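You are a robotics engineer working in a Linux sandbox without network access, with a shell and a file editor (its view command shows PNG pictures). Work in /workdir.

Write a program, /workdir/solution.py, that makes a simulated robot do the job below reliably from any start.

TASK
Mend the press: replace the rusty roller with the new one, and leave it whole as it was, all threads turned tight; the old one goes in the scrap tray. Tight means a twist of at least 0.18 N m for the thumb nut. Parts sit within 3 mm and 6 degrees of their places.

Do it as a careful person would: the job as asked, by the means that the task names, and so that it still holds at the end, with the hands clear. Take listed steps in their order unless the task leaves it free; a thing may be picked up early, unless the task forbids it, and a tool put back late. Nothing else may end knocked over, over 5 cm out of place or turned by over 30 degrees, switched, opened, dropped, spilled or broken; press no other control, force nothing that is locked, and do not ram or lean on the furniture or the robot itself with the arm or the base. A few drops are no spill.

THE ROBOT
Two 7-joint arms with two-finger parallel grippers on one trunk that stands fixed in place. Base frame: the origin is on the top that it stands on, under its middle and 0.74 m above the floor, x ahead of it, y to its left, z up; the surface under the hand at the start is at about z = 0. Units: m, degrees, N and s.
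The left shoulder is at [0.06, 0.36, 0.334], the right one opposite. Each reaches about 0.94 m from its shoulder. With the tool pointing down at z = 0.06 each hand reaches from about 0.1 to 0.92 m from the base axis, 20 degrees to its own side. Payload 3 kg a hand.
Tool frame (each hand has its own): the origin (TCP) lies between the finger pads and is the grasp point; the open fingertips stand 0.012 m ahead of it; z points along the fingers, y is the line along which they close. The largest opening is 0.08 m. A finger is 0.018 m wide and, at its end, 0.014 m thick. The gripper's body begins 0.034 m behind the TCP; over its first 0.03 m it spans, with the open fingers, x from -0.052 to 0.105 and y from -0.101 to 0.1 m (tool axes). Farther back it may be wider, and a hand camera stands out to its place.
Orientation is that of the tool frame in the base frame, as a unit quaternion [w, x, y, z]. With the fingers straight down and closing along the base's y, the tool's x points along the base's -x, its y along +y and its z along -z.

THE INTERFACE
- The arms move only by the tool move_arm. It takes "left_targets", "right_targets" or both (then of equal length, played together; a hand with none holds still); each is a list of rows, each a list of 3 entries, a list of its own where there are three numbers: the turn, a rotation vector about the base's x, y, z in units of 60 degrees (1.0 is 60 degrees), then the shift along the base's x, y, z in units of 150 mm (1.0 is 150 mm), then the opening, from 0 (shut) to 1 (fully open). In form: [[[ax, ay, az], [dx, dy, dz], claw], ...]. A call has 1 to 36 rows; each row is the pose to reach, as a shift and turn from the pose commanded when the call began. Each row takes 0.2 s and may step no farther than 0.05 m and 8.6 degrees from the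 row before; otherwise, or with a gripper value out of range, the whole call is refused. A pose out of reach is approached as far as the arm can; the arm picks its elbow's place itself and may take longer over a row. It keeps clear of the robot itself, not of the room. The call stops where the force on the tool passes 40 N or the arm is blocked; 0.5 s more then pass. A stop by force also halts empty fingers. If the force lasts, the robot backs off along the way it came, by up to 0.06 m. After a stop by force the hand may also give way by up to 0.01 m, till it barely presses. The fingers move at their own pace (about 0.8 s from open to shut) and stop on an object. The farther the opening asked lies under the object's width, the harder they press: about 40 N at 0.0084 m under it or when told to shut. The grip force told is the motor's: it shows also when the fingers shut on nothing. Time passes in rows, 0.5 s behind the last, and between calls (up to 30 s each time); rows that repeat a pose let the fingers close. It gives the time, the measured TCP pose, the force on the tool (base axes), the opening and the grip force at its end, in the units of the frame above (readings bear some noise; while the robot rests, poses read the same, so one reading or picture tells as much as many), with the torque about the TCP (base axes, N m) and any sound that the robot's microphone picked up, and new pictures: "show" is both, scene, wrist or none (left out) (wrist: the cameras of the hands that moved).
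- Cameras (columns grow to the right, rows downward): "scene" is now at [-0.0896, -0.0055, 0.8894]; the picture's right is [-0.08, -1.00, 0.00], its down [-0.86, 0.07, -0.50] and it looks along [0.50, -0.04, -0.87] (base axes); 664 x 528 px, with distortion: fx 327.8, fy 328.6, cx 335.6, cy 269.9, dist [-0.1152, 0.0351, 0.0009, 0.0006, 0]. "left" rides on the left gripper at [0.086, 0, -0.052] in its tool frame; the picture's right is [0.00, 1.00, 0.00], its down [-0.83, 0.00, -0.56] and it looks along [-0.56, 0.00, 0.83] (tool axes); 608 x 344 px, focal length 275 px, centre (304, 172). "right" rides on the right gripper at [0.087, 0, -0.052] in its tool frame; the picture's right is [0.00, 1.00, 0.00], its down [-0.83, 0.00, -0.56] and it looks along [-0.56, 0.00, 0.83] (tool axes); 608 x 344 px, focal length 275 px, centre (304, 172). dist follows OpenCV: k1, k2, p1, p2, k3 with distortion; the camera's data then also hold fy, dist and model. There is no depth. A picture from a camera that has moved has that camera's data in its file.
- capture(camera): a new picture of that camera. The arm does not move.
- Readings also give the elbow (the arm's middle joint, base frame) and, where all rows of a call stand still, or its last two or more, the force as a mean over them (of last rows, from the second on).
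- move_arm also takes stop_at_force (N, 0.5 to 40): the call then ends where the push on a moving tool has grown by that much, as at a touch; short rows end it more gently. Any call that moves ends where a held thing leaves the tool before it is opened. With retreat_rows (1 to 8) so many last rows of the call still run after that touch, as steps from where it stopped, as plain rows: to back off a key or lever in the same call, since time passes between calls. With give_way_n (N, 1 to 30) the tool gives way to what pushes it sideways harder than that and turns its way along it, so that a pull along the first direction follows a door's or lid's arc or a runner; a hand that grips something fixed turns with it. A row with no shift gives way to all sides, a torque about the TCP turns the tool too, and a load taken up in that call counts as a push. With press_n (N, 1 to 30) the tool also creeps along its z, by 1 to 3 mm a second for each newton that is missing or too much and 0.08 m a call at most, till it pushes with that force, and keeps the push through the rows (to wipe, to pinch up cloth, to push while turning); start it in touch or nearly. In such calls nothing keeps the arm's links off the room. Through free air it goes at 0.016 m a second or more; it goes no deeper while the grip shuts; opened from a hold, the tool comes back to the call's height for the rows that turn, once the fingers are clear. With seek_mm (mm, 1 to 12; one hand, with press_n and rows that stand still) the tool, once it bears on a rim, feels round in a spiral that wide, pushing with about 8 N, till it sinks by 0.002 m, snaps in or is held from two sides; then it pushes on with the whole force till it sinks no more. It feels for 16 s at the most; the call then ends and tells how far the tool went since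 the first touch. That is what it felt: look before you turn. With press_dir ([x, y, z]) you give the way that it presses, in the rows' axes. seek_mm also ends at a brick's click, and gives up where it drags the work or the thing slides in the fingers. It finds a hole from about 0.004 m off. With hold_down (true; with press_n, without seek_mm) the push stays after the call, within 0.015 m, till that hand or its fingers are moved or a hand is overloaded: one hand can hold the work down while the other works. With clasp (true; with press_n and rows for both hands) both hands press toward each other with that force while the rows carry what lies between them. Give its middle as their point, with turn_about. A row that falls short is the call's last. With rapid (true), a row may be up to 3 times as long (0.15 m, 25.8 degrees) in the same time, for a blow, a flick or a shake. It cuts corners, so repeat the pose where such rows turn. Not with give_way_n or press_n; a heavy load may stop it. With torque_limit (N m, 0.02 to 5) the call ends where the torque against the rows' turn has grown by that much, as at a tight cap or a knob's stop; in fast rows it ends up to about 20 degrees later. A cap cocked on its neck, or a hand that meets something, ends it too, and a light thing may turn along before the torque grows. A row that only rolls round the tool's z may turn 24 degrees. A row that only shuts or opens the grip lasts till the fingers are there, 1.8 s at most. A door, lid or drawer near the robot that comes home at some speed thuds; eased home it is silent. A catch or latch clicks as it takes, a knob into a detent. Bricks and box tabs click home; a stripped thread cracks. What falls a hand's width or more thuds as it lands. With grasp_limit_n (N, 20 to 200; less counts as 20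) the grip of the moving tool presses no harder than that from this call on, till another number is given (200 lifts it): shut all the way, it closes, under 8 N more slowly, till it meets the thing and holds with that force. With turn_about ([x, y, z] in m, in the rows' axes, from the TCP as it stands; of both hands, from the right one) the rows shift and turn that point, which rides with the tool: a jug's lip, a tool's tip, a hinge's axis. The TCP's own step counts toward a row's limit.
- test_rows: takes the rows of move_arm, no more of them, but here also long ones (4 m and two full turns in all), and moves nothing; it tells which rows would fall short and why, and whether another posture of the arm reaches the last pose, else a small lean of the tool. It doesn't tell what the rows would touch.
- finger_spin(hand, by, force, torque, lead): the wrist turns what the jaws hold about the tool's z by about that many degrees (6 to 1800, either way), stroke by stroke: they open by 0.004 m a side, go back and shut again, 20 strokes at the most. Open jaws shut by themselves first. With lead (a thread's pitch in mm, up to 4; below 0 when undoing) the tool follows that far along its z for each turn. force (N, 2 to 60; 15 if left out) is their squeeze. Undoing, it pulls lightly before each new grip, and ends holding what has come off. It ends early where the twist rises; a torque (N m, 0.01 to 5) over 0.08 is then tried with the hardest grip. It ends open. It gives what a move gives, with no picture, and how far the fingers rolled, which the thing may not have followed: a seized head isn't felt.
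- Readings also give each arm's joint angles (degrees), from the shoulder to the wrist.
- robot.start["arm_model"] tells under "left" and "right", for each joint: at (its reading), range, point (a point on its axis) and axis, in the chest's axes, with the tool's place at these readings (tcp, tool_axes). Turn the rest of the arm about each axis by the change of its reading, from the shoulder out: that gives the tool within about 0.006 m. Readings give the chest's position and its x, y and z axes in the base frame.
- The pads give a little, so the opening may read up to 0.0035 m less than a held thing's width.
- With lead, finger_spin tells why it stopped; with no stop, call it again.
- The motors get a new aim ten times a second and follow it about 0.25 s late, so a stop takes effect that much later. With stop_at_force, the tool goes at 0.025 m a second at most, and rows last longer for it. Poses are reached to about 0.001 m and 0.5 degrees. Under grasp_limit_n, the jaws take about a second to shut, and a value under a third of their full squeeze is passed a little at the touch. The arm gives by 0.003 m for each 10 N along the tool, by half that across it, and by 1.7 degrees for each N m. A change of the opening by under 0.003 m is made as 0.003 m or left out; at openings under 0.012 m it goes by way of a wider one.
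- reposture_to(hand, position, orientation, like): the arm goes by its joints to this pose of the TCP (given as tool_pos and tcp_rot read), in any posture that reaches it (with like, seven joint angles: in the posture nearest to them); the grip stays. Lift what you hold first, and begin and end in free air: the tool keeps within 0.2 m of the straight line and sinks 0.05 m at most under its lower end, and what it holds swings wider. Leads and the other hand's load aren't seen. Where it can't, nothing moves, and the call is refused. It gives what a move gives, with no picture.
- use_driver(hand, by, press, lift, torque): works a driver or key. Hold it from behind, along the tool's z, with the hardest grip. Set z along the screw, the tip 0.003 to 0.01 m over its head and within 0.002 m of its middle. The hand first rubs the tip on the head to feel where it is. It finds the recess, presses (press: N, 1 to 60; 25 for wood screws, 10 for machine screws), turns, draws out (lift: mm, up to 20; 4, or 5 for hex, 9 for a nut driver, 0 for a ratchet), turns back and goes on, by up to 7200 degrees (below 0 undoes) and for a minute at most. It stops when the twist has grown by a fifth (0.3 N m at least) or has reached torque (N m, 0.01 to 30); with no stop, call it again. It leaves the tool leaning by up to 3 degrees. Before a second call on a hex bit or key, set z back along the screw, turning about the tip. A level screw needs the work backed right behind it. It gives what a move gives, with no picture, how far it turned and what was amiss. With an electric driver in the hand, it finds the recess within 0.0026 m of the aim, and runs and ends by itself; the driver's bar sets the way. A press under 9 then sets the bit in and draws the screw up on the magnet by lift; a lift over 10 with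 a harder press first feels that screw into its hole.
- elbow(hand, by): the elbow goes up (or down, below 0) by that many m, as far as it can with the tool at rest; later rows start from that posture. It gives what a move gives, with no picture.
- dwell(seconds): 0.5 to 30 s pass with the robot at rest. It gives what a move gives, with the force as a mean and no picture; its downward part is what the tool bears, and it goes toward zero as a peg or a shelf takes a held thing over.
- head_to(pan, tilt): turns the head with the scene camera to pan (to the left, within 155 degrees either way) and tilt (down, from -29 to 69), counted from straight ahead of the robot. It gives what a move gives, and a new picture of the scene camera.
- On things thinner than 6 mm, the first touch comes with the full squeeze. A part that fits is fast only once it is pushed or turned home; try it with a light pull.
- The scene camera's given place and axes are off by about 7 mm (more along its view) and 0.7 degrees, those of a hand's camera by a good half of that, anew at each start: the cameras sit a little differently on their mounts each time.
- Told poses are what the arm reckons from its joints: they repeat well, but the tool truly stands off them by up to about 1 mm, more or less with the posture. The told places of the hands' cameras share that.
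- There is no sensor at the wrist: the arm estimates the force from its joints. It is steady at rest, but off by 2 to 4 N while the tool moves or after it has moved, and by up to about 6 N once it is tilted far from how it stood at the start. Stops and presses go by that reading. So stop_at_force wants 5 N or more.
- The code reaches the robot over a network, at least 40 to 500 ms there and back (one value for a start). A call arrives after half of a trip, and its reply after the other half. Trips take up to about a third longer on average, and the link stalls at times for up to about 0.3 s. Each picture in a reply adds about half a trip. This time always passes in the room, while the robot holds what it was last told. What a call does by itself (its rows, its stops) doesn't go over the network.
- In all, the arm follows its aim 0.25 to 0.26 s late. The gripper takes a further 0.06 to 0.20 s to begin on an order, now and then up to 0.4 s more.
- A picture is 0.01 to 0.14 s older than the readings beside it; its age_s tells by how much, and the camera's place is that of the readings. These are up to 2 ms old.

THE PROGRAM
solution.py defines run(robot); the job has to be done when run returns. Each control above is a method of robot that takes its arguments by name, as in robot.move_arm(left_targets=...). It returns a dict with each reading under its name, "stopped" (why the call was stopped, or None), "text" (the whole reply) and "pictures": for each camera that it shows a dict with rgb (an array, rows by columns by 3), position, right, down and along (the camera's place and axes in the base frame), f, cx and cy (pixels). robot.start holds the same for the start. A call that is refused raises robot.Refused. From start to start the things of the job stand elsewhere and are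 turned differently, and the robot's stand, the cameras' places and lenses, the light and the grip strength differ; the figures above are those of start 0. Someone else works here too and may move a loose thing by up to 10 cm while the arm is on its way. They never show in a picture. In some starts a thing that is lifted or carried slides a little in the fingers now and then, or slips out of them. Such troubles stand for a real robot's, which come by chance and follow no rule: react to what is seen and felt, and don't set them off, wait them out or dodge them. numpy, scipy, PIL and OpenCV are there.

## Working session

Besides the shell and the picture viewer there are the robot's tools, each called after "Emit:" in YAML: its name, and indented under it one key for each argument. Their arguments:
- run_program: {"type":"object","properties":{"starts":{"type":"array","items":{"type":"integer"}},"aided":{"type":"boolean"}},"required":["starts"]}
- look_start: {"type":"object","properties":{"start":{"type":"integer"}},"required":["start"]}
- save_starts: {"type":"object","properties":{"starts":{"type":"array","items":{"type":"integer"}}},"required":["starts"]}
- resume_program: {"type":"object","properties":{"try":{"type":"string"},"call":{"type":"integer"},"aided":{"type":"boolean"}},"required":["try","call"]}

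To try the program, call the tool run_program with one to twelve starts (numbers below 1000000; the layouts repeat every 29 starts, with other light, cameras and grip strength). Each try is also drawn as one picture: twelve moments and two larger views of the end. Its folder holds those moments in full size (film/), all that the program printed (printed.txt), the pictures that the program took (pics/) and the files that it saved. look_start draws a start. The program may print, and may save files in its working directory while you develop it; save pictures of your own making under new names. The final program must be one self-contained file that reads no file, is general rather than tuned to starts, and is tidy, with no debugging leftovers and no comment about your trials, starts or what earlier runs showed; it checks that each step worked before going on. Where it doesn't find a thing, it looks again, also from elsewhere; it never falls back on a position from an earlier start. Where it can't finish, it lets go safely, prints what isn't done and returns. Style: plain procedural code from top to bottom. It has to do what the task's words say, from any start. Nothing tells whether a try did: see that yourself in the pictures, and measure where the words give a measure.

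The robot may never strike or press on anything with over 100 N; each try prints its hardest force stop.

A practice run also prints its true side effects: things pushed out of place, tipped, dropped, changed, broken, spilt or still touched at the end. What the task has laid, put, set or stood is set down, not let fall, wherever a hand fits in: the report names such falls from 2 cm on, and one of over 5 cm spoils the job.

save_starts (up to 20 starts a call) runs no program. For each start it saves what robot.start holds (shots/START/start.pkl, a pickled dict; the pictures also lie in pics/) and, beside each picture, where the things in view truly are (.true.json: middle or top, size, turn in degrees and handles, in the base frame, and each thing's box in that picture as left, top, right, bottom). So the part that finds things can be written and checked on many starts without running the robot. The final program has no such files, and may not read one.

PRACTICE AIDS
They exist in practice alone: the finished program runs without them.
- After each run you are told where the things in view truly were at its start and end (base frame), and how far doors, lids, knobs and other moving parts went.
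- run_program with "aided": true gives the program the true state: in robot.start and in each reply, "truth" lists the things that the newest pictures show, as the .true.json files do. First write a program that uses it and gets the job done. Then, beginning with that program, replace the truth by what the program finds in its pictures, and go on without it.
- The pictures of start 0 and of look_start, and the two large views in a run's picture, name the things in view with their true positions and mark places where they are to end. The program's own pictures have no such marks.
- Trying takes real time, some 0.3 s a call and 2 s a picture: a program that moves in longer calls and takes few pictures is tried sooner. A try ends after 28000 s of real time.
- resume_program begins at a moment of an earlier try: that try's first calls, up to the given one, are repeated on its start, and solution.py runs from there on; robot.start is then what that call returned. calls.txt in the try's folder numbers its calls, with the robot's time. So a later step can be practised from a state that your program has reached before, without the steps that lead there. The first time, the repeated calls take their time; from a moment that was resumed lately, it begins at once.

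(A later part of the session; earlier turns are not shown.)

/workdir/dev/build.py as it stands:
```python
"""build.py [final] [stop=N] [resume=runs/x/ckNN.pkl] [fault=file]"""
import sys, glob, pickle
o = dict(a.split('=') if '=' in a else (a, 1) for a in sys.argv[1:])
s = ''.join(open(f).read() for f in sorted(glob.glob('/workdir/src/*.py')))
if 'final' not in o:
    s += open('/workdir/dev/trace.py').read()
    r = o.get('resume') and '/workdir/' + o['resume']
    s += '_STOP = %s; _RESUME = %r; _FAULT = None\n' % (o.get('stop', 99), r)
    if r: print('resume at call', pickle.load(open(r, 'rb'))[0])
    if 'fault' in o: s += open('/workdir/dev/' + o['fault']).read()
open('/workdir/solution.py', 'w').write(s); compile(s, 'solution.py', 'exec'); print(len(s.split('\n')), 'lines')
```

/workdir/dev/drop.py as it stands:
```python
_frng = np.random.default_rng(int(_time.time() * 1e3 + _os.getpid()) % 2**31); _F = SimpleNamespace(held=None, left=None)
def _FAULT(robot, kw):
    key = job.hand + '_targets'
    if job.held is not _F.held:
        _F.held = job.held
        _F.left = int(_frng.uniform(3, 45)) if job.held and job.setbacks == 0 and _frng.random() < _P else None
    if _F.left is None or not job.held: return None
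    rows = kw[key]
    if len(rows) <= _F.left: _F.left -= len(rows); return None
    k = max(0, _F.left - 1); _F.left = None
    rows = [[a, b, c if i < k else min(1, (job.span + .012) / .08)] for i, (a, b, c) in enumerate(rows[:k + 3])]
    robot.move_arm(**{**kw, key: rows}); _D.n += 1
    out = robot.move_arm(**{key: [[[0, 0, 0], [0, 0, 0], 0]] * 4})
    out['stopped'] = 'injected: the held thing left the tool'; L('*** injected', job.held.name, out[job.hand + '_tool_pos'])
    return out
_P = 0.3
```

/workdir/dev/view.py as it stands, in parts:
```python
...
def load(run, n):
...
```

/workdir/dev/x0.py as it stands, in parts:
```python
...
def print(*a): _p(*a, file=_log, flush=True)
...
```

```bash
cd /workdir; grep -v 'test:' runs/026_start62/log.txt | awk '/rusty roller slipped/{f=1} f' | grep -E 'XX|!!|grip|parking|->|reposture|injected|=====' | cut -c1-260 | head -60
```

```text
  814.3 #229  XX Setback the rusty roller slipped out of the fingers
  850.0 #247  -> [335.8 124.7 28.1|8.2 -0.3 -3.2] err(-0.2 -0.3 0.1) yaw-82 tilt69/3
  862.9 #252  grip [0.7 -9.5 7.5|91.1 11.9 -174.9] 0.03179958792668491 tool [337.9 115.8 36.2|99.4 15.0 -174.1]
  892.6 #262  XX Setback the fingers met something on their way to the rusty roller
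  895.0 #264  reposture [-54.7, -51.8, 94.4, 98.6, 40.7, 92.4, 113.2] [55.9, -20.8, -0.1, 136.4, 0.0, 64.4, -44.9] None
  936.8 #282  -> [335.7 124.7 28.2|8.1 0.4 -3.2] err(-0.3 -0.3 0.2) yaw-82 tilt70/3
  949.6 #287    grip [-0.0 -0.0 46.0|-90.0 0.0 180.0] 0.014 tool [280.5 196.7 55.9|-89.7 -0.2 179.7]
  997.7 #308    -> [273.6 197.9 9.1|-2.6 -0.2 0.1] err(0.5 -0.2 0.1) yaw-93 tilt0/0
 1023.7 #313    grip [-0.0 -0.0 46.0|-90.0 0.0 180.0] 0.014 tool [273.5 197.8 55.1|-92.6 0.1 -179.8]
 1045.5 #322    parking [535.8 -60.0 0.7|0.5 0.4 0.0]
 1075.4 #337  grip [0.0 0.0 3.0|90.0 0.0 180.0] 0.032 tool [335.7 124.9 31.2|98.2 3.2 -179.6]
 1134.7 #360  ===== 9 g new roller real 1588
 1137.8 #362  reposture [-79.4, -33.8, 129.3, 89.0, 26.8, 70.1, -45.4] [56.0, -20.8, -0.1, 136.5, -0.2, 64.2, -44.7] None
 1158.1 #369  grip [0.0 0.0 3.0|90.0 0.0 180.0] 0.032 tool [257.7 -239.7 28.4|88.5 0.0 180.0]
 1205.1 #387  ===== 10 g left bearing block real 1683
 1222.0 #394  grip [0.0 0.0 23.0|-0.0 0.0 180.0] 0.021 tool [384.3 -300.9 32.5|-89.7 -0.3 -180.0]
 1268.5 #413  ===== 11 g right bearing block real 1759
 1276.2 #418  grip [0.0 0.0 23.0|-0.0 0.0 180.0] 0.021 tool [392.3 -156.4 32.5|-89.6 0.5 179.8]
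 1322.9 #437  ===== 12 g top plate real 1828
 1325.2 #439  reposture [82.6, -30.3, -30.4, 149.8, -18.3, 58.2, -114.5] [56.4, -20.7, -0.6, 136.3, -0.2, 64.5, -44.6] None
 1333.3 #444  grip [0.0 0.0 21.5|-90.0 0.0 180.0] 0.014 tool [200.1 181.2 31.0|-90.4 0.1 -179.9]
 1380.8 #467  ===== 13 g left thumb nut real 1899
 1386.1 #472  grip [0.0 0.0 16.0|-120.0 0.0 180.0] 0.027 tool [407.8 -243.9 25.5|-119.8 0.0 -179.7]
 1411.0 #483  *** injected left thumb nut [0.3473, -0.025, 0.1901]
 1411.0 #483  !! move_arm injected: the held thing left the tool [] [55.3, -4.5, -6.1, 147.8, 0.2, 36.6, -95.8]
 1417.0 #483  XX Setback the left thumb nut slipped out of the fingers
 1455.9 #501  -> [397.0 -231.4 24.9|2.6 1.3 -178.2] err(-0.2 -0.1 -0.0) yaw-26 tilt180/178
 1472.9 #506  grip [-0.9 2.2 -0.9|112.0 -23.7 0.0] 0.026295207381245356 tool [399.0 -232.8 25.7|-34.1 25.8 -179.3]
 1495.7 #514  XX Setback the left thumb nut has to be set down and taken afresh
 1499.3 #516  reposture [64.9, -31.8, -50.1, 144.1, -2.3, 72.2, -122.2] [56.2, -20.9, -0.4, 136.5, -0.1, 64.1, -44.9] None
 1502.3 #517  parking [223.7 188.0 26.4|-83.8 21.3 106.5]
 1568.2 #544  -> [227.9 188.2 22.2|-91.8 22.3 89.4] err(-0.1 0.5 -0.8) yaw-91 tilt90/89
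 1587.6 #549  grip [5.5 -0.9 14.9|171.0 -83.4 180.0] 0.02629015488100254 tool [213.0 188.0 27.8|177.5 6.0 172.6]
 1612.1 #557  XX Setback the left thumb nut has to be set down and taken afresh
 1612.1 #562  parking [555.3 -324.0 5.0|-168.3 -35.6 -6.5]
 1635.6 #569  !! move_arm None ['right hand out of reach, approached as far as the arm can: row 6 (row 6: joint 5 at its end (1 is at the shoulder); short by 0.004 m and 0.0 degrees)'] [-75.4, 66.2, 60.0, 141.6, -163.8, 47.7, -73.1]
 1637.7 #569  XX Setback the arm fell short
 1641.3 #571  reposture [-107.6, 45.2, 106.8, 149.2, -113.1, 32.1, -96.6] [55.9, -20.8, -0.1, 136.4, -0.2, 64.5, -44.7] None
 1647.3 #572  parking [531.2 -252.1 5.2|-168.1 -36.8 -6.8]
 1683.1 #584    reposture [25.1, -58.8, -49.0, 137.2, -40.4, 90.3, -5.9] [56.4, -20.6, -0.4, 136.3, -0.4, 64.4, -45.0] None
 1685.6 #585    reposture [56.4, -20.6, -0.4, 136.3, -0.4, 64.4, -45.0] [56.4, -20.8, -0.5, 136.4, -0.2, 64.3, -44.9] None
 1686.8 #586    reposture [56.4, -20.8, -0.5, 136.4, -0.2, 64.3, -44.9] [56.4, -20.8, -0.5, 136.4, -0.2, 64.3, -44.9] None
 1707.9 #597  -> [527.7 -252.4 -0.0|-170.8 2.1 -0.4] err(0.4 0.5 -0.0) yaw175 tilt0/2
 1721.3 #602  grip [0.0 0.0 16.0|90.0 0.0 180.0] 0.027 tool [527.2 -252.6 16.0|90.2 -0.7 178.0]
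 1740.8 #609  !! move_arm stopped in row 5 (left hand): the held thing left the tool; the commanded pose is now the measured one [] [53.3, 63.8, -0.4, 62.2, -2.1, 53.2, -35.7]
 1742.7 #609  XX Setback the left thumb nut slipped out of the fingers
 1742.7 #610    !! move_arm None ['left hand out of reach, approached as far as the arm can: row 11 (row 11: the arm is stretched; short by 0.009 m and 0.0 degrees)'] [52.9, 56.6, 1.2, 25.5, -3.0, 97.0, -36.8]
 1746.0 #610    XX Setback the arm fell short
 1746.0 #611  reposture [52.9, 56.6, 1.2, 25.5, -3.0, 97.0, -36.8] [55.7, -21.0, 0.1, 136.7, -0.1, 64.0, -44.9] None
 1775.7 #624  -> [528.1 -253.9 1.0|0.2 -3.1 0.9] err(0.6 -1.0 1.0) yaw173 tilt0/3
 1788.6 #629  grip [-0.0 0.0 16.0|180.0 0.0 180.0] 0.027 tool [527.2 -254.2 17.0|-179.8 3.1 179.1]
 2022.0 #667  ===== 14 g right thumb nut real 2681
 2024.0 #669  reposture [14.4, -8.9, 42.4, 131.1, 7.1, 55.7, -125.4] [56.4, -20.7, -0.5, 136.3, -0.5, 64.3, -44.7] None
 2032.2 #674  grip [-0.0 -0.0 16.0|-90.0 0.0 180.0] 0.027 tool [336.1 -156.7 25.5|-89.7 -0.1 -180.0]
 2279.4 #723  ===== 15 g cover real 3051
 2286.8 #728  grip [-0.0 -0.0 46.0|-90.0 0.0 180.0] 0.014 tool [536.6 -59.9 46.7|-89.2 0.0 179.6]
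 2311.2 #739  *** injected cover [0.4203, -0.03, 0.2208]
 2311.2 #739  !! move_arm injected: the held thing left the tool [] [17.0, -0.9, 25.5, 137.6, 0.5, 43.4, -48.3]
 2315.5 #739  XX Setback the cover slipped out of the fingers
 2350.8 #757  -> [481.7 -47.6 5.6|0.7 7.5 -0.0] err(0.0 0.5 0.4) yaw-89 tilt8/8
```

```bash
cd /workdir; grep -v 'test:' runs/026_start57/log.txt | awk '/left thumb nut slipped/{f=1} f' | grep -E 'XX|!!|grip|parking|->|injected|=====|jaws' | cut -c1-200 | head -40; python3 -c "
import pickle; s=pickle.load(open('shots/0/start.pkl','rb')); 
for k,v in s['arm_model']['right'].items(): print(k,v)"
```

```text
 1207.7 #411  XX Setback the left thumb nut slipped out of the fingers
 1238.8 #428  -> [310.9 39.0 30.4|-26.4 -19.9 84.0] T?
 1252.5 #433  grip [-2.7 19.3 10.0|-177.3 -0.0 -90.0] 0.012000000000002828 tool [296.9 37.1 47.1|154.9 30.5 -173.5]
 1307.4 #457  -> [311.4 39.7 29.6|-30.3 -25.7 142.6] err(0.3 0.1 -0.1) yaw125 tilt137/136
 1326.0 #462  grip [-3.8 1.9 1.8|88.4 -18.1 25.2] 0.028184026662012626 tool [307.6 37.2 29.6|-89.5 -26.2 -155.7]
 1348.1 #471  XX Setback the fingers met something on their way to the left thumb nut
 1376.6 #487  -> [310.0 39.1 32.0|-0.9 0.0 134.3] T?
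 1390.1 #492    grip [-0.0 -0.0 46.0|-90.0 0.0 180.0] 0.014 tool [335.9 140.3 55.7|-90.0 -0.2 -179.7]
 1407.7 #498    jaws 0.0136 [336.1 140.6 55.7|-90.2 -0.2 -179.7] [-0.4, 0.1, 0.3] [32.3, 34.7, 27.4, 120.2, -30.6, 31.7, -8.0]
 1410.9 #501    parking [592.0 -115.9 0.7|-0.2 0.1 0.2]
 1427.9 #508    jaws 0.0226 [592.3 -116.4 46.6|-90.2 0.0 -179.8] [-0.2, -0.5, -0.6] [5.6, 35.2, 18.0, 117.8, -21.0, 29.9, -51.1]
 1439.3 #516  grip [-4.3 3.0 0.9|63.1 18.3 31.9] 0.02798860088730633 tool [305.6 36.4 33.5|-42.8 -56.1 177.8]
 1458.8 #522  jaws 0.0249 [302.1 37.3 34.4|-42.8 -56.0 176.8] [-10.6, -3.4, 3.1] [33.1, 49.2, 43.7, 116.9, -71.8, 93.0, -12.9]
 1461.7 #524  XX Setback the left thumb nut has to be set down and taken afresh
 1468.1 #527  parking [340.7 166.2 29.1|-113.0 55.9 -174.5]
 1484.7 #533  jaws 0.0336 [336.6 171.4 32.9|179.2 25.1 164.6] [0.9, 0.0, -0.4] [94.5, 42.9, -34.3, 125.6, -33.2, -7.7, 103.9]
 1545.7 #560  -> [347.7 180.9 25.0|-115.6 -0.9 -179.9] err(-0.4 0.8 0.0) yaw19 tilt180/179
 1564.9 #565  grip [-0.6 1.9 -0.6|107.0 -22.5 0.0] 0.026284613907727825 tool [346.1 179.6 25.7|-139.4 21.8 -179.5]
 1587.3 #572  jaws 0.0255 [345.5 179.8 25.7|-140.0 21.8 -179.8] [1.7, -0.1, 0.6] [-81.8, -29.5, 128.2, 165.1, -12.7, -4.6, 103.0]
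 1590.1 #574  XX Setback the left thumb nut has to be set down and taken afresh
 1597.3 #577  parking [375.9 364.4 17.8|-175.4 16.0 109.1]
 1613.7 #583  jaws 0.0345 [376.2 364.8 20.2|89.1 -49.8 -179.8] [1.1, -1.3, 1.4] [28.9, 22.9, -10.3, 151.9, -65.5, 48.2, -8.8]
 1650.5 #603  -> [373.9 359.5 12.8|176.2 17.3 88.1] err(-0.6 0.5 -0.9) yaw176 tilt90/88
 1671.0 #609  grip [-0.1 -5.3 17.0|89.0 -66.2 180.0] 0.02629711183284147 tool [375.0 376.3 18.6|87.5 22.0 -178.2]
 1689.3 #615  jaws 0.0255 [374.9 376.1 18.8|87.0 22.0 -178.2] [1.3, -0.2, -0.7] [108.9, -28.4, -132.5, 162.8, -12.7, 9.9, -105.7]
 1692.1 #617  XX Setback the left thumb nut has to be set down and taken afresh
 1698.1 #620  parking [376.0 386.5 1.6|0.1 -0.1 -11.1]
 1714.2 #626  jaws 0.0345 [375.8 384.7 19.7|88.9 -51.0 -179.7] [1.6, -0.6, 0.7] [27.4, 23.3, -11.6, 152.3, -68.6, 48.2, -8.2]
 1754.3 #646  -> [375.9 384.3 -0.2|0.1 -0.5 1.4] err(-0.2 0.1 -0.2) yaw102 tilt0/1
 1774.5 #652  grip [-0.0 0.0 16.0|135.0 0.0 180.0] 0.027 tool [375.7 383.9 15.8|134.1 -0.6 178.7]
 1793.1 #658  jaws 0.0261 [375.2 384.2 15.8|134.5 -0.6 178.8] [3.7, -0.3, 0.3] [1.7, 17.8, 2.5, 165.6, 29.4, -4.3, -70.9]
 2000.6 #689  ===== 14 g right thumb nut real 2673
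 2015.8 #696  grip [-0.0 -0.0 16.0|-90.0 0.0 180.0] 0.027 tool [392.4 -204.3 25.3|-90.4 0.3 179.8]
 2032.3 #702  jaws 0.0255 [392.0 -204.3 25.5|-90.4 0.3 -179.8] [0.1, 0.3, 0.4] [119.8, -53.8, -114.5, 150.8, -90.5, 46.9, -6.9]
 2236.7 #732  ===== 15 g cover real 3015
 2243.6 #737  grip [-0.0 -0.0 46.0|-90.0 0.0 180.0] 0.014 tool [592.4 -115.7 46.7|-90.3 0.2 179.9]
 2260.5 #743  jaws 0.0136 [592.7 -116.0 46.6|-90.1 0.2 180.0] [0.7, -0.2, 0.5] [20.2, 33.5, 4.1, 118.2, -4.5, 28.4, -62.3]
 2273.4 #752  *** injected cover [0.357, -0.0487, 0.1814]
 2273.4 #752  !! move_arm injected: the held thing left the tool [] [28.3, -5.3, 18.4, 150.1, 3.1, 34.9, -45.2]
 2278.7 #752  XX Setback the cover slipped out of the fingers
at [1.78, -1.72, -0.13, 112.45, -0.1, 69.25, 1.67]
range [[-164.0, 164.0], [-99.0, 99.0], [-164.0, 164.0], [6.0, 174.0], [-164.0, 164.0], [-33.0, 179.0], [-209.0, 119.0]]
point [[0.06, -0.36, 0.0], [0.06, -0.36, 0.0], [0.0505, -0.3603, 0.3159], [0.133, -0.3579, 0.3184], [0.5211, -0.3467, 0.2596], [0.5211, -0.3467, 0.2596], [0.6092, -0.3442, 0.1526]]
axis [[0.0, 0.0, 1.0], [-0.0311, 0.9995, 0.0], [-0.0299, -0.0009, 0.9996], [-0.0289, 0.9996, 0.0001], [0.9349, 0.0271, -0.354], [-0.0295, 0.9996, -0.0015], [0.0004, -0.0015, -1.0]]
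slides [False, False, False, False, False, False, False]
tcp [0.6092, -0.3444, 0.0526]
tool_axes [[-1.0, -0.0004, -0.0004], [-0.0004, 1.0, -0.0015], [0.0004, -0.0015, -1.0]]
```

```bash
cd /workdir; python3 dev/build.py fault=drop.py; rm -rf dev/src_v27; cp -r src dev/src_v27; python3 -m pyflakes solution.py 2>/dev/null | head; cd dev; timeout 200 python3 t_lost.py '026_start63' | head -12
```

```text
1656 lines
start63 188 earing block q 0.82 err( -0.5   0.5  -0.8) tilt   0/  1 10s
start63 188 earing block q 0.82 err( -0.5   0.5  -0.8) tilt   0/  1 11s
start63 188 earing block q 0.82 err( -0.5   0.5  -0.8) tilt   0/  1 10s
start63 324 new roller q 0.72 err(  0.7   0.0  -0.5) tilt  34/  0 4s
start63 382 earing block q 0.82 err( -0.2   0.5  -0.8) tilt   0/  1 10s
start63 382 earing block q 0.82 err( -0.2   0.5  -0.8) tilt   0/  1 10s
start63 382 earing block q 0.82 err( -0.2   0.5  -0.8) tilt   0/  1 10s
```

Emit:
run_program:
  starts: [67,68,69,70,71,72,73,74,75,76,77,78]
  aided: true

```text
start 67: the program ran to its end; ended at 2426 s after 797 calls; force stops 0; side effects: none; picture: runs/027_start67/film.png
truly, at the start (base frame, m): new roller middle [0.255, -0.24, 0.025], turned -90.0 degrees; top cover middle [0.305, 0.0, 0.156], turned -90.0 degrees; press scrap top [0.39, 0.23, 0.013], turned -90.0 degrees; leaflet middle [0.568, 0.27, 0.133], turned -90.0 degrees; scrap tray middle [0.39, 0.23, 0.023], turned -90.0 degrees; press crank middle [0.305, -0.012, 0.062], turned to -0.0 degrees (shut 0.0, open 360.0)
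truly, at the end (base frame, m): top plate middle [0.305, 0.001, 0.144], turned -89.0 degrees; top cover middle [0.306, 0.0, 0.156], turned -89.0 degrees; thumb nut middle [0.323, 0.061, 0.147], turned -70.0 degrees; thumb nut middle [0.286, -0.06, 0.147], turned 4.0 degrees; rusty roller middle [0.39, 0.231, 0.029], turned -90.0 degrees; press scrap top [0.39, 0.231, 0.013], turned -90.0 degrees; paint middle [0.27, -0.605, 0.025], turned -90.0 degrees; woodblock middle [0.275, -0.5, 0.012], turned -85.0 degrees; tray middle [0.43, -0.55, 0.013], turned -90.0 degrees
truly, parts that move: press crank turns from 0 (shut) to 360 (open) degrees: -0 at the start, -0 to -0 on the way, -0 at the end
Trying again: the right thumb nut slipped out of the fingers.
Trying again: the left thumb nut slipped out of the fingers.
Trying again: the left thumb nut does not come off.
Trying again: the left thumb nut does not come off.
Trying again: the left bearing block slipped out of the fingers.
Trying again: the left thumb nut slipped out of the fingers.
Trying again: the left thumb nut has to be set down and taken afresh.
Trying again: the right thumb nut slipped out of the fingers.
Trying again: the right thumb nut has to be set down and taken afresh.
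Trying again: the arm fell short.
Trying again: the right thumb nut has to be set down and taken afresh.
The press is mended.

start 68: the program ran to its end; ended at 2134 s after 656 calls; force stops 0; side effects: press rusty was dropped, not set down; picture: runs/027_start68/film.png
truly, at the start (base frame, m): new roller middle [0.305, -0.24, 0.025], turned -90.0 degrees; top cover middle [0.355, 0.0, 0.156], turned -90.0 degrees; press scrap top [0.44, 0.23, 0.013], turned -90.0 degrees; leaflet middle [0.618, 0.27, 0.133], turned -90.0 degrees; scrap tray middle [0.44, 0.23, 0.023], turned -90.0 degrees; press crank middle [0.355, -0.012, 0.062], turned to -0.0 degrees (shut 0.0, open 360.0)
truly, at the end (base frame, m): top plate middle [0.355, 0.0, 0.144], turned -90.0 degrees; top cover middle [0.354, 0.0, 0.156], turned -90.0 degrees; thumb nut middle [0.374, 0.06, 0.147], turned 97.0 degrees; rusty roller middle [0.441, 0.212, 0.029], turned -90.0 degrees; press scrap top [0.44, 0.23, 0.013], turned -90.0 degrees; paint middle [0.32, -0.605, 0.025], turned -90.0 degrees; dabber middle [0.245, -0.555, 0.034], turned 90.0 degrees; woodblock middle [0.325, -0.5, 0.012], turned -85.0 degrees; tray middle [0.48, -0.55, 0.013], turned -90.0 degrees
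truly, parts that move: press crank turns from 0 (shut) to 360 (open) degrees: -0 at the start, -0 to -0 on the way, -0 at the end
Trying again: the left thumb nut slipped out of the fingers.
Trying again: the top plate slipped out of the fingers.
Trying again: the rusty roller slipped out of the fingers.
Trying again: the right bearing block slipped out of the fingers.
Trying again: the hand cannot get at the left thumb nut.
Trying again: the left thumb nut has to be set down and taken afresh.
Trying again: the hand cannot get a view.
Trying again: the right thumb nut slipped out of the fingers.
Trying again: the cover slipped out of the fingers.
The press is mended.

start 69: the program ran to its end; ended at 1774 s after 555 calls; force stops 0; side effects: none; picture: runs/027_start69/film.png
truly, at the start (base frame, m): new roller middle [0.255, -0.29, 0.025], turned -90.0 degrees; top cover middle [0.305, -0.05, 0.156], turned -90.0 degrees; press scrap top [0.39, 0.18, 0.013], turned -90.0 degrees; leaflet middle [0.568, 0.22, 0.133], turned -90.0 degrees; scrap tray middle [0.39, 0.18, 0.023], turned -90.0 degrees; press crank middle [0.305, -0.062, 0.062], turned to -0.0 degrees (shut 0.0, open 360.0); die press frame middle [0.305, -0.05, 0.081], turned -90.0 degrees; project board middle [0.305, -0.05, 0.008], turned -90.0 degrees; tray middle [0.43, -0.6, 0.013], turned -90.0 degrees
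truly, at the end (base frame, m): new roller middle [0.305, -0.051, 0.102], turned -91.0 degrees; bearing block middle [0.305, -0.11, 0.12], turned -90.0 degrees; top plate middle [0.306, -0.05, 0.144], turned -90.0 degrees; top cover middle [0.306, -0.05, 0.156], turned 90.0 degrees; thumb nut middle [0.325, 0.01, 0.147], turned -143.0 degrees; rusty roller middle [0.391, 0.18, 0.029], turned -90.0 degrees; press scrap top [0.39, 0.18, 0.013], turned -90.0 degrees; paint middle [0.27, -0.655, 0.025], turned -90.0 degrees; woodblock middle [0.275, -0.55, 0.012], turned -85.0 degrees; tray middle [0.43, -0.6, 0.013], turned -90.0 degrees; door lever middle [0.722, 0.762, 0.281], turned to -0.0 degrees (shut 0.0, open 40.0)
truly, parts that move: press crank turns from 0 (shut) to 360 (open) degrees: -0 at the start, -0 to -0 on the way, 0 at the end; door lever turns from 0 (shut) to 40 (open) degrees: -0 at the start, -0 to -0 on the way, -0 at the end
Trying again: the left thumb nut slipped out of the fingers.
Trying again: the rusty roller slipped out of the fingers.
Trying again: the cover has to be set down and taken afresh.
The press is mended.

start 70: the program ran to its end; ended at 2875 s after 1115 calls; force stops 0; side effects: none; picture: runs/027_start70/film.png
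truly, at the start (base frame, m): new roller middle [0.305, -0.29, 0.025], turned -90.0 degrees; top cover middle [0.355, -0.05, 0.156], turned -90.0 degrees; press scrap top [0.44, 0.18, 0.013], turned -90.0 degrees; leaflet middle [0.618, 0.22, 0.133], turned -90.0 degrees; scrap tray middle [0.44, 0.18, 0.023], turned -90.0 degrees
truly, at the end (base frame, m): new roller middle [0.355, -0.052, 0.102], turned -90.0 degrees; bearing block middle [0.354, 0.009, 0.12], turned 90.0 degrees; bearing block middle [0.355, -0.111, 0.12], turned -90.0 degrees; top plate middle [0.355, -0.05, 0.144], turned -90.0 degrees; top cover middle [0.355, -0.05, 0.156], turned -90.0 degrees; thumb nut middle [0.375, 0.009, 0.147], turned -132.0 degrees; thumb nut middle [0.335, -0.111, 0.147], turned 21.0 degrees; rusty roller middle [0.44, 0.18, 0.029], turned -89.0 degrees; press scrap top [0.44, 0.18, 0.013], turned -90.0 degrees; paint middle [0.32, -0.655, 0.025], turned -90.0 degrees; dabber middle [0.245, -0.605, 0.034], turned 90.0 degrees; woodblock middle [0.325, -0.55, 0.012], turned -85.0 degrees; tray middle [0.48, -0.6, 0.013], turned -90.0 degrees
truly, parts that move: press crank turns from 0 (shut) to 360 (open) degrees: -0 at the start, -0 to -0 on the way, 0 at the end
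Trying again: the left bearing block slipped out of the fingers.
Trying again: the arm fell short.
Trying again: the arm fell short.
Trying again: the left bearing block slipped out of the fingers.
Trying again: the right bearing block slipped out of the fingers.
Trying again: the right bearing block has to be set down and taken afresh.
Trying again: the right bearing block has to be set down and taken afresh.
Trying again: the right bearing block has to be set down and taken afresh.
Trying again: the right bearing block has to be set down and taken afresh.
Trying again: the right bearing block has to be set down and taken afresh.
Trying again: the right bearing block has to be set down and taken afresh.
Trying again: the right bearing block has to be set down and taken afresh.
Trying again: the right bearing block has to be set down and taken afresh.
Trying again: the right bearing block has to be set down and taken afresh.
Trying again: the right thumb nut slipped out of the fingers.
Trying again: the right thumb nut has to be set down and taken afresh.
The press is mended.

start 71: the program ran to its end; ended at 2663 s after 977 calls; force stops 0; side effects: none; picture: runs/027_start71/film.png
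truly, at the start (base frame, m): new roller middle [0.305, -0.19, 0.025], turned -90.0 degrees; top cover middle [0.355, 0.05, 0.156], turned -90.0 degrees; press scrap top [0.44, 0.28, 0.013], turned -90.0 degrees; leaflet middle [0.618, 0.32, 0.133], turned -90.0 degrees; scrap tray middle [0.44, 0.28, 0.023], turned -90.0 degrees; press crank middle [0.355, 0.038, 0.062], turned to -0.0 degrees (shut 0.0, open 360.0); die press frame middle [0.355, 0.05, 0.081], turned -90.0 degrees
truly, at the end (base frame, m): new roller middle [0.355, 0.049, 0.102], turned -90.0 degrees; bearing block middle [0.355, 0.109, 0.12], turned -91.0 degrees; bearing block middle [0.354, -0.011, 0.12], turned 90.0 degrees; top plate middle [0.354, 0.05, 0.144], turned -90.0 degrees; top cover middle [0.355, 0.051, 0.156], turned -90.0 degrees; thumb nut middle [0.375, 0.109, 0.147], turned -171.0 degrees; thumb nut middle [0.334, -0.01, 0.147], turned -165.0 degrees; rusty roller middle [0.44, 0.281, 0.029], turned -90.0 degrees; press scrap top [0.44, 0.28, 0.013], turned -90.0 degrees; paint middle [0.32, -0.555, 0.025], turned -90.0 degrees; dabber middle [0.245, -0.505, 0.034], turned 90.0 degrees; woodblock middle [0.325, -0.45, 0.012], turned -85.0 degrees; tray middle [0.48, -0.5, 0.013], turned -90.0 degrees
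truly, parts that move: press crank turns from 0 (shut) to 360 (open) degrees: -0 at the start, -6 to -0 on the way, -5.8 at the end
Trying again: the right bearing block slipped out of the fingers.
Trying again: the fingers met something on their way to the right bearing block.
Trying again: the right thumb nut slipped out of the fingers.
Trying again: the left bearing block slipped out of the fingers.
Trying again: the right bearing block has to be set down and taken afresh.
Trying again: the right bearing block has to be set down and taken afresh.
Trying again: the right bearing block has to be set down and taken afresh.
Trying again: the right bearing block has to be set down and taken afresh.
Trying again: the right bearing block slipped out of the fingers.
Trying again: the right bearing block has to be set down and taken afresh.
Trying again: the arm fell short.
Trying again: the right bearing block has to be set down and taken afresh.
Trying again: the right bearing block has to be set down and taken afresh.
Trying again: the right bearing block slipped out of the fingers.
Trying again: the right bearing block has to be set down and taken afresh.
Trying again: the right bearing block has to be set down and taken afresh.
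Trying again: the right bearing block has to be set down and taken afresh.
Trying again: the top plate slipped out of the fingers.
The press is mended.

start 72: the program ran to its end; ended at 3223 s after 1201 calls; force stops 0; side effects: press rusty was dropped, not set down; picture: runs/027_start72/film.png
truly, at the start (base frame, m): new roller middle [0.255, -0.24, 0.025], turned -90.0 degrees; top cover middle [0.305, 0.0, 0.156], turned -90.0 degrees; press scrap top [0.39, 0.23, 0.013], turned -90.0 degrees; leaflet middle [0.568, 0.27, 0.133], turned -90.0 degrees; scrap tray middle [0.39, 0.23, 0.023], turned -90.0 degrees
truly, at the end (base frame, m): new roller middle [0.303, -0.002, 0.102], turned -91.0 degrees; bearing block middle [0.304, 0.058, 0.12], turned -91.0 degrees; bearing block middle [0.303, -0.061, 0.12], turned 89.0 degrees; top plate middle [0.304, -0.001, 0.144], turned -91.0 degrees; top cover middle [0.305, 0.0, 0.156], turned -91.0 degrees; thumb nut middle [0.324, 0.058, 0.147], turned 76.0 degrees; thumb nut middle [0.283, -0.061, 0.147], turned -149.0 degrees; rusty roller middle [0.389, 0.231, 0.029], turned -90.0 degrees; press scrap top [0.39, 0.23, 0.013], turned -90.0 degrees; paint middle [0.27, -0.605, 0.025], turned -90.0 degrees; woodblock middle [0.275, -0.5, 0.012], turned -85.0 degrees; tray middle [0.43, -0.55, 0.013], turned -90.0 degrees
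truly, parts that move: press crank turns from 0 (shut) to 360 (open) degrees: -0 at the start, -0 to -0 on the way, -0 at the end
Trying again: the left thumb nut slipped out of the fingers.
Trying again: the rusty roller slipped out of the fingers.
Trying again: the right bearing block slipped out of the fingers.
Trying again: the fingers met something on their way to the right bearing block.
Trying again: the fingers met something on their way to the right bearing block.
Trying again: the fingers met something on their way to the right bearing block.
Trying again: the fingers met something on their way to the right bearing block.
Trying again: the fingers met something on their way to the right bearing block.
Trying again: the fingers met something on their way to the right bearing block.
Trying again: the right bearing block has to be set down and taken afresh.
Trying again: the right bearing block has to be set down and taken afresh.
Trying again: the right bearing block has to be set down and taken afresh.
Trying again: the left thumb nut has to be set down and taken afresh.
The press is mended.

start 73: the program ran to its end; ended at 1686 s after 587 calls; force stops 0; side effects: none; picture: runs/027_start73/film.png
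truly, at the start (base frame, m): new roller middle [0.255, -0.29, 0.025], turned -90.0 degrees; top cover middle [0.305, -0.05, 0.156], turned -90.0 degrees; press scrap top [0.39, 0.18, 0.013], turned -90.0 degrees; leaflet middle [0.568, 0.22, 0.133], turned -90.0 degrees; scrap tray middle [0.39, 0.18, 0.023], turned -90.0 degrees; press crank middle [0.305, -0.062, 0.062], turned to -0.0 degrees (shut 0.0, open 360.0)
truly, at the end (base frame, m): new roller middle [0.305, -0.05, 0.102], turned -90.0 degrees; bearing block middle [0.305, 0.01, 0.12], turned 90.0 degrees; bearing block middle [0.305, -0.11, 0.12], turned -90.0 degrees; top cover middle [0.306, -0.05, 0.156], turned -90.0 degrees; thumb nut middle [0.285, -0.11, 0.147], turned -159.0 degrees; rusty roller middle [0.391, 0.181, 0.029], turned -90.0 degrees; press scrap top [0.39, 0.18, 0.013], turned -90.0 degrees; paint middle [0.27, -0.655, 0.025], turned -90.0 degrees; woodblock middle [0.275, -0.55, 0.012], turned -85.0 degrees; tray middle [0.43, -0.6, 0.013], turned -90.0 degrees; door lever middle [0.722, 0.762, 0.281], turned to -0.0 degrees (shut 0.0, open 40.0)
truly, parts that move: press crank turns from 0 (shut) to 360 (open) degrees: -0 at the start, -0 to -0 on the way, -0 at the end; door lever turns from 0 (shut) to 40 (open) degrees: -0 at the start, -0 to -0 on the way, -0 at the end
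Trying again: the right thumb nut slipped out of the fingers.
Trying again: the top plate slipped out of the fingers.
Trying again: the left bearing block slipped out of the fingers.
Trying again: the left bearing block has to be set down and taken afresh.
Trying again: the left bearing block slipped out of the fingers.
Trying again: the left bearing block has to be set down and taken afresh.
Trying again: the cover has to be set down and taken afresh.
The press is mended.

start 74: the program ran to its end; ended at 1638 s after 554 calls; force stops 0; side effects: none; picture: runs/027_start74/film.png
truly, at the start (base frame, m): new roller middle [0.305, -0.29, 0.025], turned -90.0 degrees; top cover middle [0.355, -0.05, 0.156], turned -90.0 degrees; press scrap top [0.44, 0.18, 0.013], turned -90.0 degrees; leaflet middle [0.618, 0.22, 0.133], turned -90.0 degrees; scrap tray middle [0.44, 0.18, 0.023], turned -90.0 degrees
truly, at the end (base frame, m): new roller middle [0.354, -0.051, 0.102], turned -90.0 degrees; top plate middle [0.355, -0.051, 0.144], turned -90.0 degrees; top cover middle [0.356, -0.05, 0.156], turned -91.0 degrees; thumb nut middle [0.334, -0.111, 0.147], turned 7.0 degrees; rusty roller middle [0.441, 0.181, 0.029], turned -90.0 degrees; press scrap top [0.44, 0.18, 0.013], turned -90.0 degrees; paint middle [0.32, -0.655, 0.025], turned -90.0 degrees; dabber middle [0.245, -0.605, 0.034], turned 90.0 degrees; woodblock middle [0.325, -0.55, 0.012], turned -85.0 degrees; tray middle [0.48, -0.6, 0.013], turned -90.0 degrees
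truly, parts that move: press crank turns from 0 (shut) to 360 (open) degrees: -0 at the start, -0 to -0 on the way, -0 at the end
Trying again: the top plate slipped out of the fingers.
Trying again: the new roller slipped out of the fingers.
Trying again: the right thumb nut slipped out of the fingers.
The press is mended.

start 75: the program ran to its end; ended at 1835 s after 662 calls; force stops 0; side effects: none; picture: runs/027_start75/film.png
truly, at the start (base frame, m): new roller middle [0.305, -0.19, 0.025], turned -90.0 degrees; top cover middle [0.355, 0.05, 0.156], turned -90.0 degrees; press scrap top [0.44, 0.28, 0.013], turned -90.0 degrees; leaflet middle [0.618, 0.32, 0.133], turned -90.0 degrees; scrap tray middle [0.44, 0.28, 0.023], turned -90.0 degrees; press crank middle [0.355, 0.038, 0.062], turned to -0.0 degrees (shut 0.0, open 360.0)
truly, at the end (base frame, m): new roller middle [0.355, 0.05, 0.102], turned -90.0 degrees; bearing block middle [0.355, -0.01, 0.12], turned -90.0 degrees; top plate middle [0.356, 0.05, 0.144], turned -90.0 degrees; top cover middle [0.355, 0.05, 0.156], turned -89.0 degrees; thumb nut middle [0.375, 0.11, 0.147], turned -169.0 degrees; rusty roller middle [0.44, 0.281, 0.029], turned 90.0 degrees; press scrap top [0.44, 0.28, 0.013], turned -90.0 degrees; paint middle [0.32, -0.555, 0.025], turned -90.0 degrees; dabber middle [0.245, -0.505, 0.034], turned 90.0 degrees; woodblock middle [0.325, -0.45, 0.012], turned -85.0 degrees; tray middle [0.48, -0.5, 0.013], turned -90.0 degrees
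truly, parts that move: press crank turns from 0 (shut) to 360 (open) degrees: -0 at the start, -0 to -0 on the way, 0 at the end
Trying again: the cover slipped out of the fingers.
Trying again: the right thumb nut slipped out of the fingers.
Trying again: the top plate slipped out of the fingers.
Trying again: the rusty roller slipped out of the fingers.
Trying again: the rusty roller has to be set down and taken afresh.
Trying again: the left bearing block has to be set down and taken afresh.
Trying again: the right bearing block slipped out of the fingers.
The press is mended.

start 76: the program ran to its end; ended at 1800 s after 611 calls; force stops 0; side effects: none; picture: runs/027_start76/film.png
truly, at the start (base frame, m): new roller middle [0.255, -0.24, 0.025], turned -90.0 degrees; top cover middle [0.305, 0.0, 0.156], turned -90.0 degrees; press scrap top [0.39, 0.23, 0.013], turned -90.0 degrees; leaflet middle [0.568, 0.27, 0.133], turned -90.0 degrees; scrap tray middle [0.39, 0.23, 0.023], turned -90.0 degrees
truly, at the end (base frame, m): new roller middle [0.305, 0.0, 0.102], turned -90.0 degrees; top cover middle [0.304, 0.0, 0.156], turned -90.0 degrees; thumb nut middle [0.325, 0.059, 0.147], turned 88.0 degrees; rusty roller middle [0.39, 0.23, 0.029], turned -90.0 degrees; press scrap top [0.39, 0.23, 0.013], turned -90.0 degrees; paint middle [0.27, -0.605, 0.025], turned -90.0 degrees; woodblock middle [0.275, -0.5, 0.012], turned -85.0 degrees; tray middle [0.43, -0.55, 0.013], turned -90.0 degrees
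truly, parts that move: press crank turns from 0 (shut) to 360 (open) degrees: -0 at the start, -0 to -0 on the way, 0 at the end
Trying again: the left thumb nut slipped out of the fingers.
Trying again: the left bearing block slipped out of the fingers.
Trying again: the new roller slipped out of the fingers.
Trying again: the right bearing block slipped out of the fingers.
Trying again: the left thumb nut slipped out of the fingers.
Trying again: the cover slipped out of the fingers.
The press is mended.

start 77: the program ran to its end; ended at 1734 s after 634 calls; force stops 0; side effects: none; picture: runs/027_start77/film.png
truly, at the start (base frame, m): new roller middle [0.305, -0.29, 0.025], turned -90.0 degrees; top cover middle [0.355, -0.05, 0.156], turned -90.0 degrees; press scrap top [0.44, 0.18, 0.013], turned -90.0 degrees; leaflet middle [0.618, 0.22, 0.133], turned -90.0 degrees; press crank middle [0.355, -0.062, 0.062], turned to -0.0 degrees (shut 0.0, open 360.0); die press frame middle [0.355, -0.05, 0.081], turned -90.0 degrees; scrap tray middle [0.44, 0.18, 0.023], turned -90.0 degrees; project board middle [0.355, -0.05, 0.008], turned -90.0 degrees
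truly, at the end (base frame, m): new roller middle [0.355, -0.05, 0.102], turned -91.0 degrees; top plate middle [0.356, -0.049, 0.144], turned -90.0 degrees; top cover middle [0.356, -0.049, 0.156], turned -90.0 degrees; rusty roller middle [0.441, 0.18, 0.029], turned -90.0 degrees; press scrap top [0.44, 0.18, 0.013], turned -90.0 degrees; paint middle [0.32, -0.655, 0.025], turned -90.0 degrees; dabber middle [0.245, -0.605, 0.034], turned 90.0 degrees; woodblock middle [0.325, -0.55, 0.012], turned -85.0 degrees; tray middle [0.48, -0.6, 0.013], turned -90.0 degrees
truly, parts that move: press crank turns from 0 (shut) to 360 (open) degrees: -0 at the start, -0 to -0 on the way, -0 at the end
Trying again: the rusty roller slipped out of the fingers.
Trying again: the rusty roller has to be set down and taken afresh.
Trying again: the left thumb nut does not go in.
The press is mended.

start 78: the program ran to its end; ended at 2365 s after 849 calls; force stops 0; side effects: press rusty was dropped, not set down; picture: runs/027_start78/film.png
truly, at the start (base frame, m): new roller middle [0.305, -0.19, 0.025], turned -90.0 degrees; top cover middle [0.355, 0.05, 0.156], turned -90.0 degrees; press scrap top [0.44, 0.28, 0.013], turned -90.0 degrees; leaflet middle [0.618, 0.32, 0.133], turned -90.0 degrees; press crank middle [0.355, 0.038, 0.062], turned to -0.0 degrees (shut 0.0, open 360.0); die press frame middle [0.355, 0.05, 0.081], turned -90.0 degrees; scrap tray middle [0.44, 0.28, 0.023], turned -90.0 degrees; project board middle [0.355, 0.05, 0.008], turned -90.0 degrees
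truly, at the end (base frame, m): new roller middle [0.355, 0.049, 0.102], turned -90.0 degrees; bearing block middle [0.355, 0.11, 0.12], turned 90.0 degrees; bearing block middle [0.355, -0.01, 0.12], turned 90.0 degrees; top plate middle [0.355, 0.05, 0.144], turned -90.0 degrees; top cover middle [0.355, 0.05, 0.156], turned -90.0 degrees; thumb nut middle [0.375, 0.11, 0.147], turned 101.0 degrees; rusty roller middle [0.44, 0.281, 0.029], turned -91.0 degrees; press scrap top [0.44, 0.28, 0.013], turned -90.0 degrees; paint middle [0.32, -0.555, 0.025], turned -90.0 degrees; dabber middle [0.245, -0.505, 0.034], turned 90.0 degrees; woodblock middle [0.325, -0.45, 0.012], turned -85.0 degrees; tray middle [0.48, -0.5, 0.013], turned -90.0 degrees
truly, parts that move: press crank turns from 0 (shut) to 360 (open) degrees: -0 at the start, -0 to -0 on the way, 0 at the end
Trying again: the right thumb nut slipped out of the fingers.
Trying again: the top plate slipped out of the fingers.
Trying again: the right bearing block slipped out of the fingers.
Trying again: the left bearing block slipped out of the fingers.
Trying again: the rusty roller slipped out of the fingers.
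Trying again: the new roller slipped out of the fingers.
Trying again: the fingers did not get the new roller.
Trying again: the fingers did not get the left bearing block.
Trying again: the left bearing block has to be set down and taken afresh.
Trying again: the left bearing block has to be set down and taken afresh.
Trying again: the left bearing block has to be set down and taken afresh.
Trying again: the left bearing block has to be set down and taken afresh.
The press is mended.
```

```bash
cd /workdir; for s in 68 69 72 75 77 78; do grep -H -E 'injected rusty|rusty roller slipped' runs/027_start$s/log.txt | cut -c1-150; done; grep -v 'test:' runs/027_start70/log.txt | awk '/===== 11/{f=1} /===== 12/{f=0} f' | grep -E 'XX|grip|parking|->|injected|=====' | grep -v afresh | cut -c1-150 | head -50
```

```text
runs/027_start68/log.txt:  867.0 #238  *** injected rusty roller [0.4399, 0.2296, 0.1321]
runs/027_start68/log.txt:  871.7 #238  XX Setback the rusty roller slipped out of the fingers
runs/027_start69/log.txt:  767.5 #215  *** injected rusty roller [0.3044, -0.0501, 0.1877]
runs/027_start69/log.txt:  771.2 #215  XX Setback the rusty roller slipped out of the fingers
runs/027_start72/log.txt:  829.2 #269  *** injected rusty roller [0.3886, 0.23, 0.087]
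runs/027_start72/log.txt:  832.3 #269  XX Setback the rusty roller slipped out of the fingers
runs/027_start75/log.txt:  779.2 #246  *** injected rusty roller [0.4328, 0.2324, 0.1874]
runs/027_start75/log.txt:  783.4 #246  XX Setback the rusty roller slipped out of the fingers
runs/027_start77/log.txt:  686.5 #204  *** injected rusty roller [0.3542, -0.0506, 0.1862]
runs/027_start77/log.txt:  689.8 #204  XX Setback the rusty roller slipped out of the fingers
runs/027_start78/log.txt:  962.6 #322  *** injected rusty roller [0.4401, 0.2801, 0.0432]
runs/027_start78/log.txt:  966.4 #322  XX Setback the rusty roller slipped out of the fingers
 1219.2 #454  ===== 11 g right bearing block real 2020
 1233.1 #461  grip [0.0 0.0 23.0|-0.0 0.0 180.0] 0.021 tool [248.2 115.7 32.4|-88.6 0.3 179.6]
 1252.8 #472  *** injected right bearing block [0.3549, -0.1092, 0.1915]
 1252.8 #472  !! move_arm injected: the held thing left the tool [] [-71.7, 38.0, 107.3, 154.2, -50.6, 50.9, -103.3]
 1258.7 #472  XX Setback the right bearing block slipped out of the fingers
 1301.3 #496  -> [440.4 -96.3 19.8|89.6 -2.1 -91.7] err(0.4 0.8 0.5) yaw9 tilt90/92
 1318.3 #501  grip [-0.0 -13.6 7.1|90.0 63.1 0.0] 0.024000000000001184 tool [432.8 -96.8 33.2|0.6 25.1 -177.7]
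 1338.9 #512  parking [395.0 -355.7 21.5|91.2 3.5 -93.5]
 1402.2 #545  -> [395.7 -355.7 19.6|89.7 -0.8 -90.9] err(-0.3 0.3 0.4) yaw1 tilt90/91
 1418.0 #550  grip [-0.0 -9.8 14.1|90.0 -87.7 180.0] 0.024000000000002446 tool [381.4 -355.8 29.1|179.7 3.3 179.2]
 1437.0 #559  parking [585.3 -228.0 4.9|-88.8 0.7 -37.4]
 1489.1 #591  -> [594.2 -228.5 11.0|-87.7 0.4 -90.3] err(-0.8 -0.0 0.9) yaw-178 tilt90/90
 1506.0 #596  grip [-0.3 -12.0 8.6|-67.3 -81.2 -22.9] 0.02467103573980327 tool [602.9 -228.0 23.0|-1.2 -7.8 -179.5]
 1525.5 #605  parking [584.0 -228.5 5.9|-88.4 -2.2 -46.5]
 1561.8 #630  -> [592.8 -227.7 6.1|-91.3 -0.3 -88.1] err(2.8 0.1 -3.5) yaw179 tilt90/88
 1576.9 #635  grip [-0.0 14.4 7.0|90.0 -88.3 0.0] 0.024000000000000313 tool [599.3 -227.8 20.8|-1.2 -3.6 179.7]
 1596.9 #644  parking [592.1 -228.1 5.7|90.4 0.1 45.7]
 1640.9 #670  -> [600.2 -227.1 10.0|85.1 3.3 84.9] err(0.1 0.0 1.0) yaw-180 tilt90/85
 1658.9 #675  grip [-0.0 9.9 9.4|90.0 -79.2 0.0] 0.024000000000001076 tool [608.7 -227.2 20.7|-3.9 -15.9 176.6]
 1679.0 #684  parking [607.0 -148.1 6.5|90.9 -0.6 55.1]
 1713.6 #705  -> [625.3 -158.6 15.7|23.1 79.1 -78.3] err(-1.9 0.2 6.1) yaw-177 tilt90/88
 1728.1 #710  grip [12.6 -4.0 12.0|-100.8 0.4 96.0] 0.022701964837502208 tool [616.9 -148.5 27.8|-168.8 21.5 -176.2]
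 1748.8 #719  parking [599.9 -101.4 9.1|-69.5 -57.3 -17.8]
 1784.8 #741  -> [586.1 -82.3 9.4|-87.1 -0.2 -85.0] err(1.1 0.2 0.4) yaw-177 tilt90/85
 1799.1 #746  grip [4.8 -12.1 11.4|22.8 -1.5 -92.4] 0.02262027274799832 tool [596.6 -86.6 22.5|-83.4 22.4 -176.3]
 1817.4 #755  parking [606.2 -108.0 10.1|-102.1 -22.8 -60.8]
 1859.2 #778  -> [609.1 -113.3 10.4|-100.1 -0.5 -91.8] err(-0.1 -0.2 0.1) yaw169 tilt90/92
 1875.5 #783  grip [-0.0 10.0 7.6|90.0 -63.9 0.0] 0.023999999999997045 tool [617.0 -114.6 20.2|-9.9 -24.3 179.5]
 1896.1 #792  parking [368.1 410.0 7.3|-179.2 -0.1 65.3]
 1954.9 #820  -> [368.8 415.5 10.1|-179.7 0.3 89.7] err(-0.2 0.5 0.2) yaw-89 tilt90/90
 1978.4 #826  grip [-0.0 -8.9 16.6|90.0 -63.5 180.0] 0.023999999999994533 tool [368.7 432.0 19.1|90.1 26.1 179.7]
 2003.9 #837  parking [368.0 425.1 2.3|0.3 -0.1 -15.5]
 2051.7 #863  -> [367.8 422.3 -0.3|0.3 -0.3 -0.4] err(-0.3 0.4 -0.3) yaw-90 tilt0/0
 2074.2 #869  grip [0.0 0.0 23.0|-0.0 0.0 180.0] 0.021 tool [367.7 422.4 22.7|0.3 -0.3 179.6]
```

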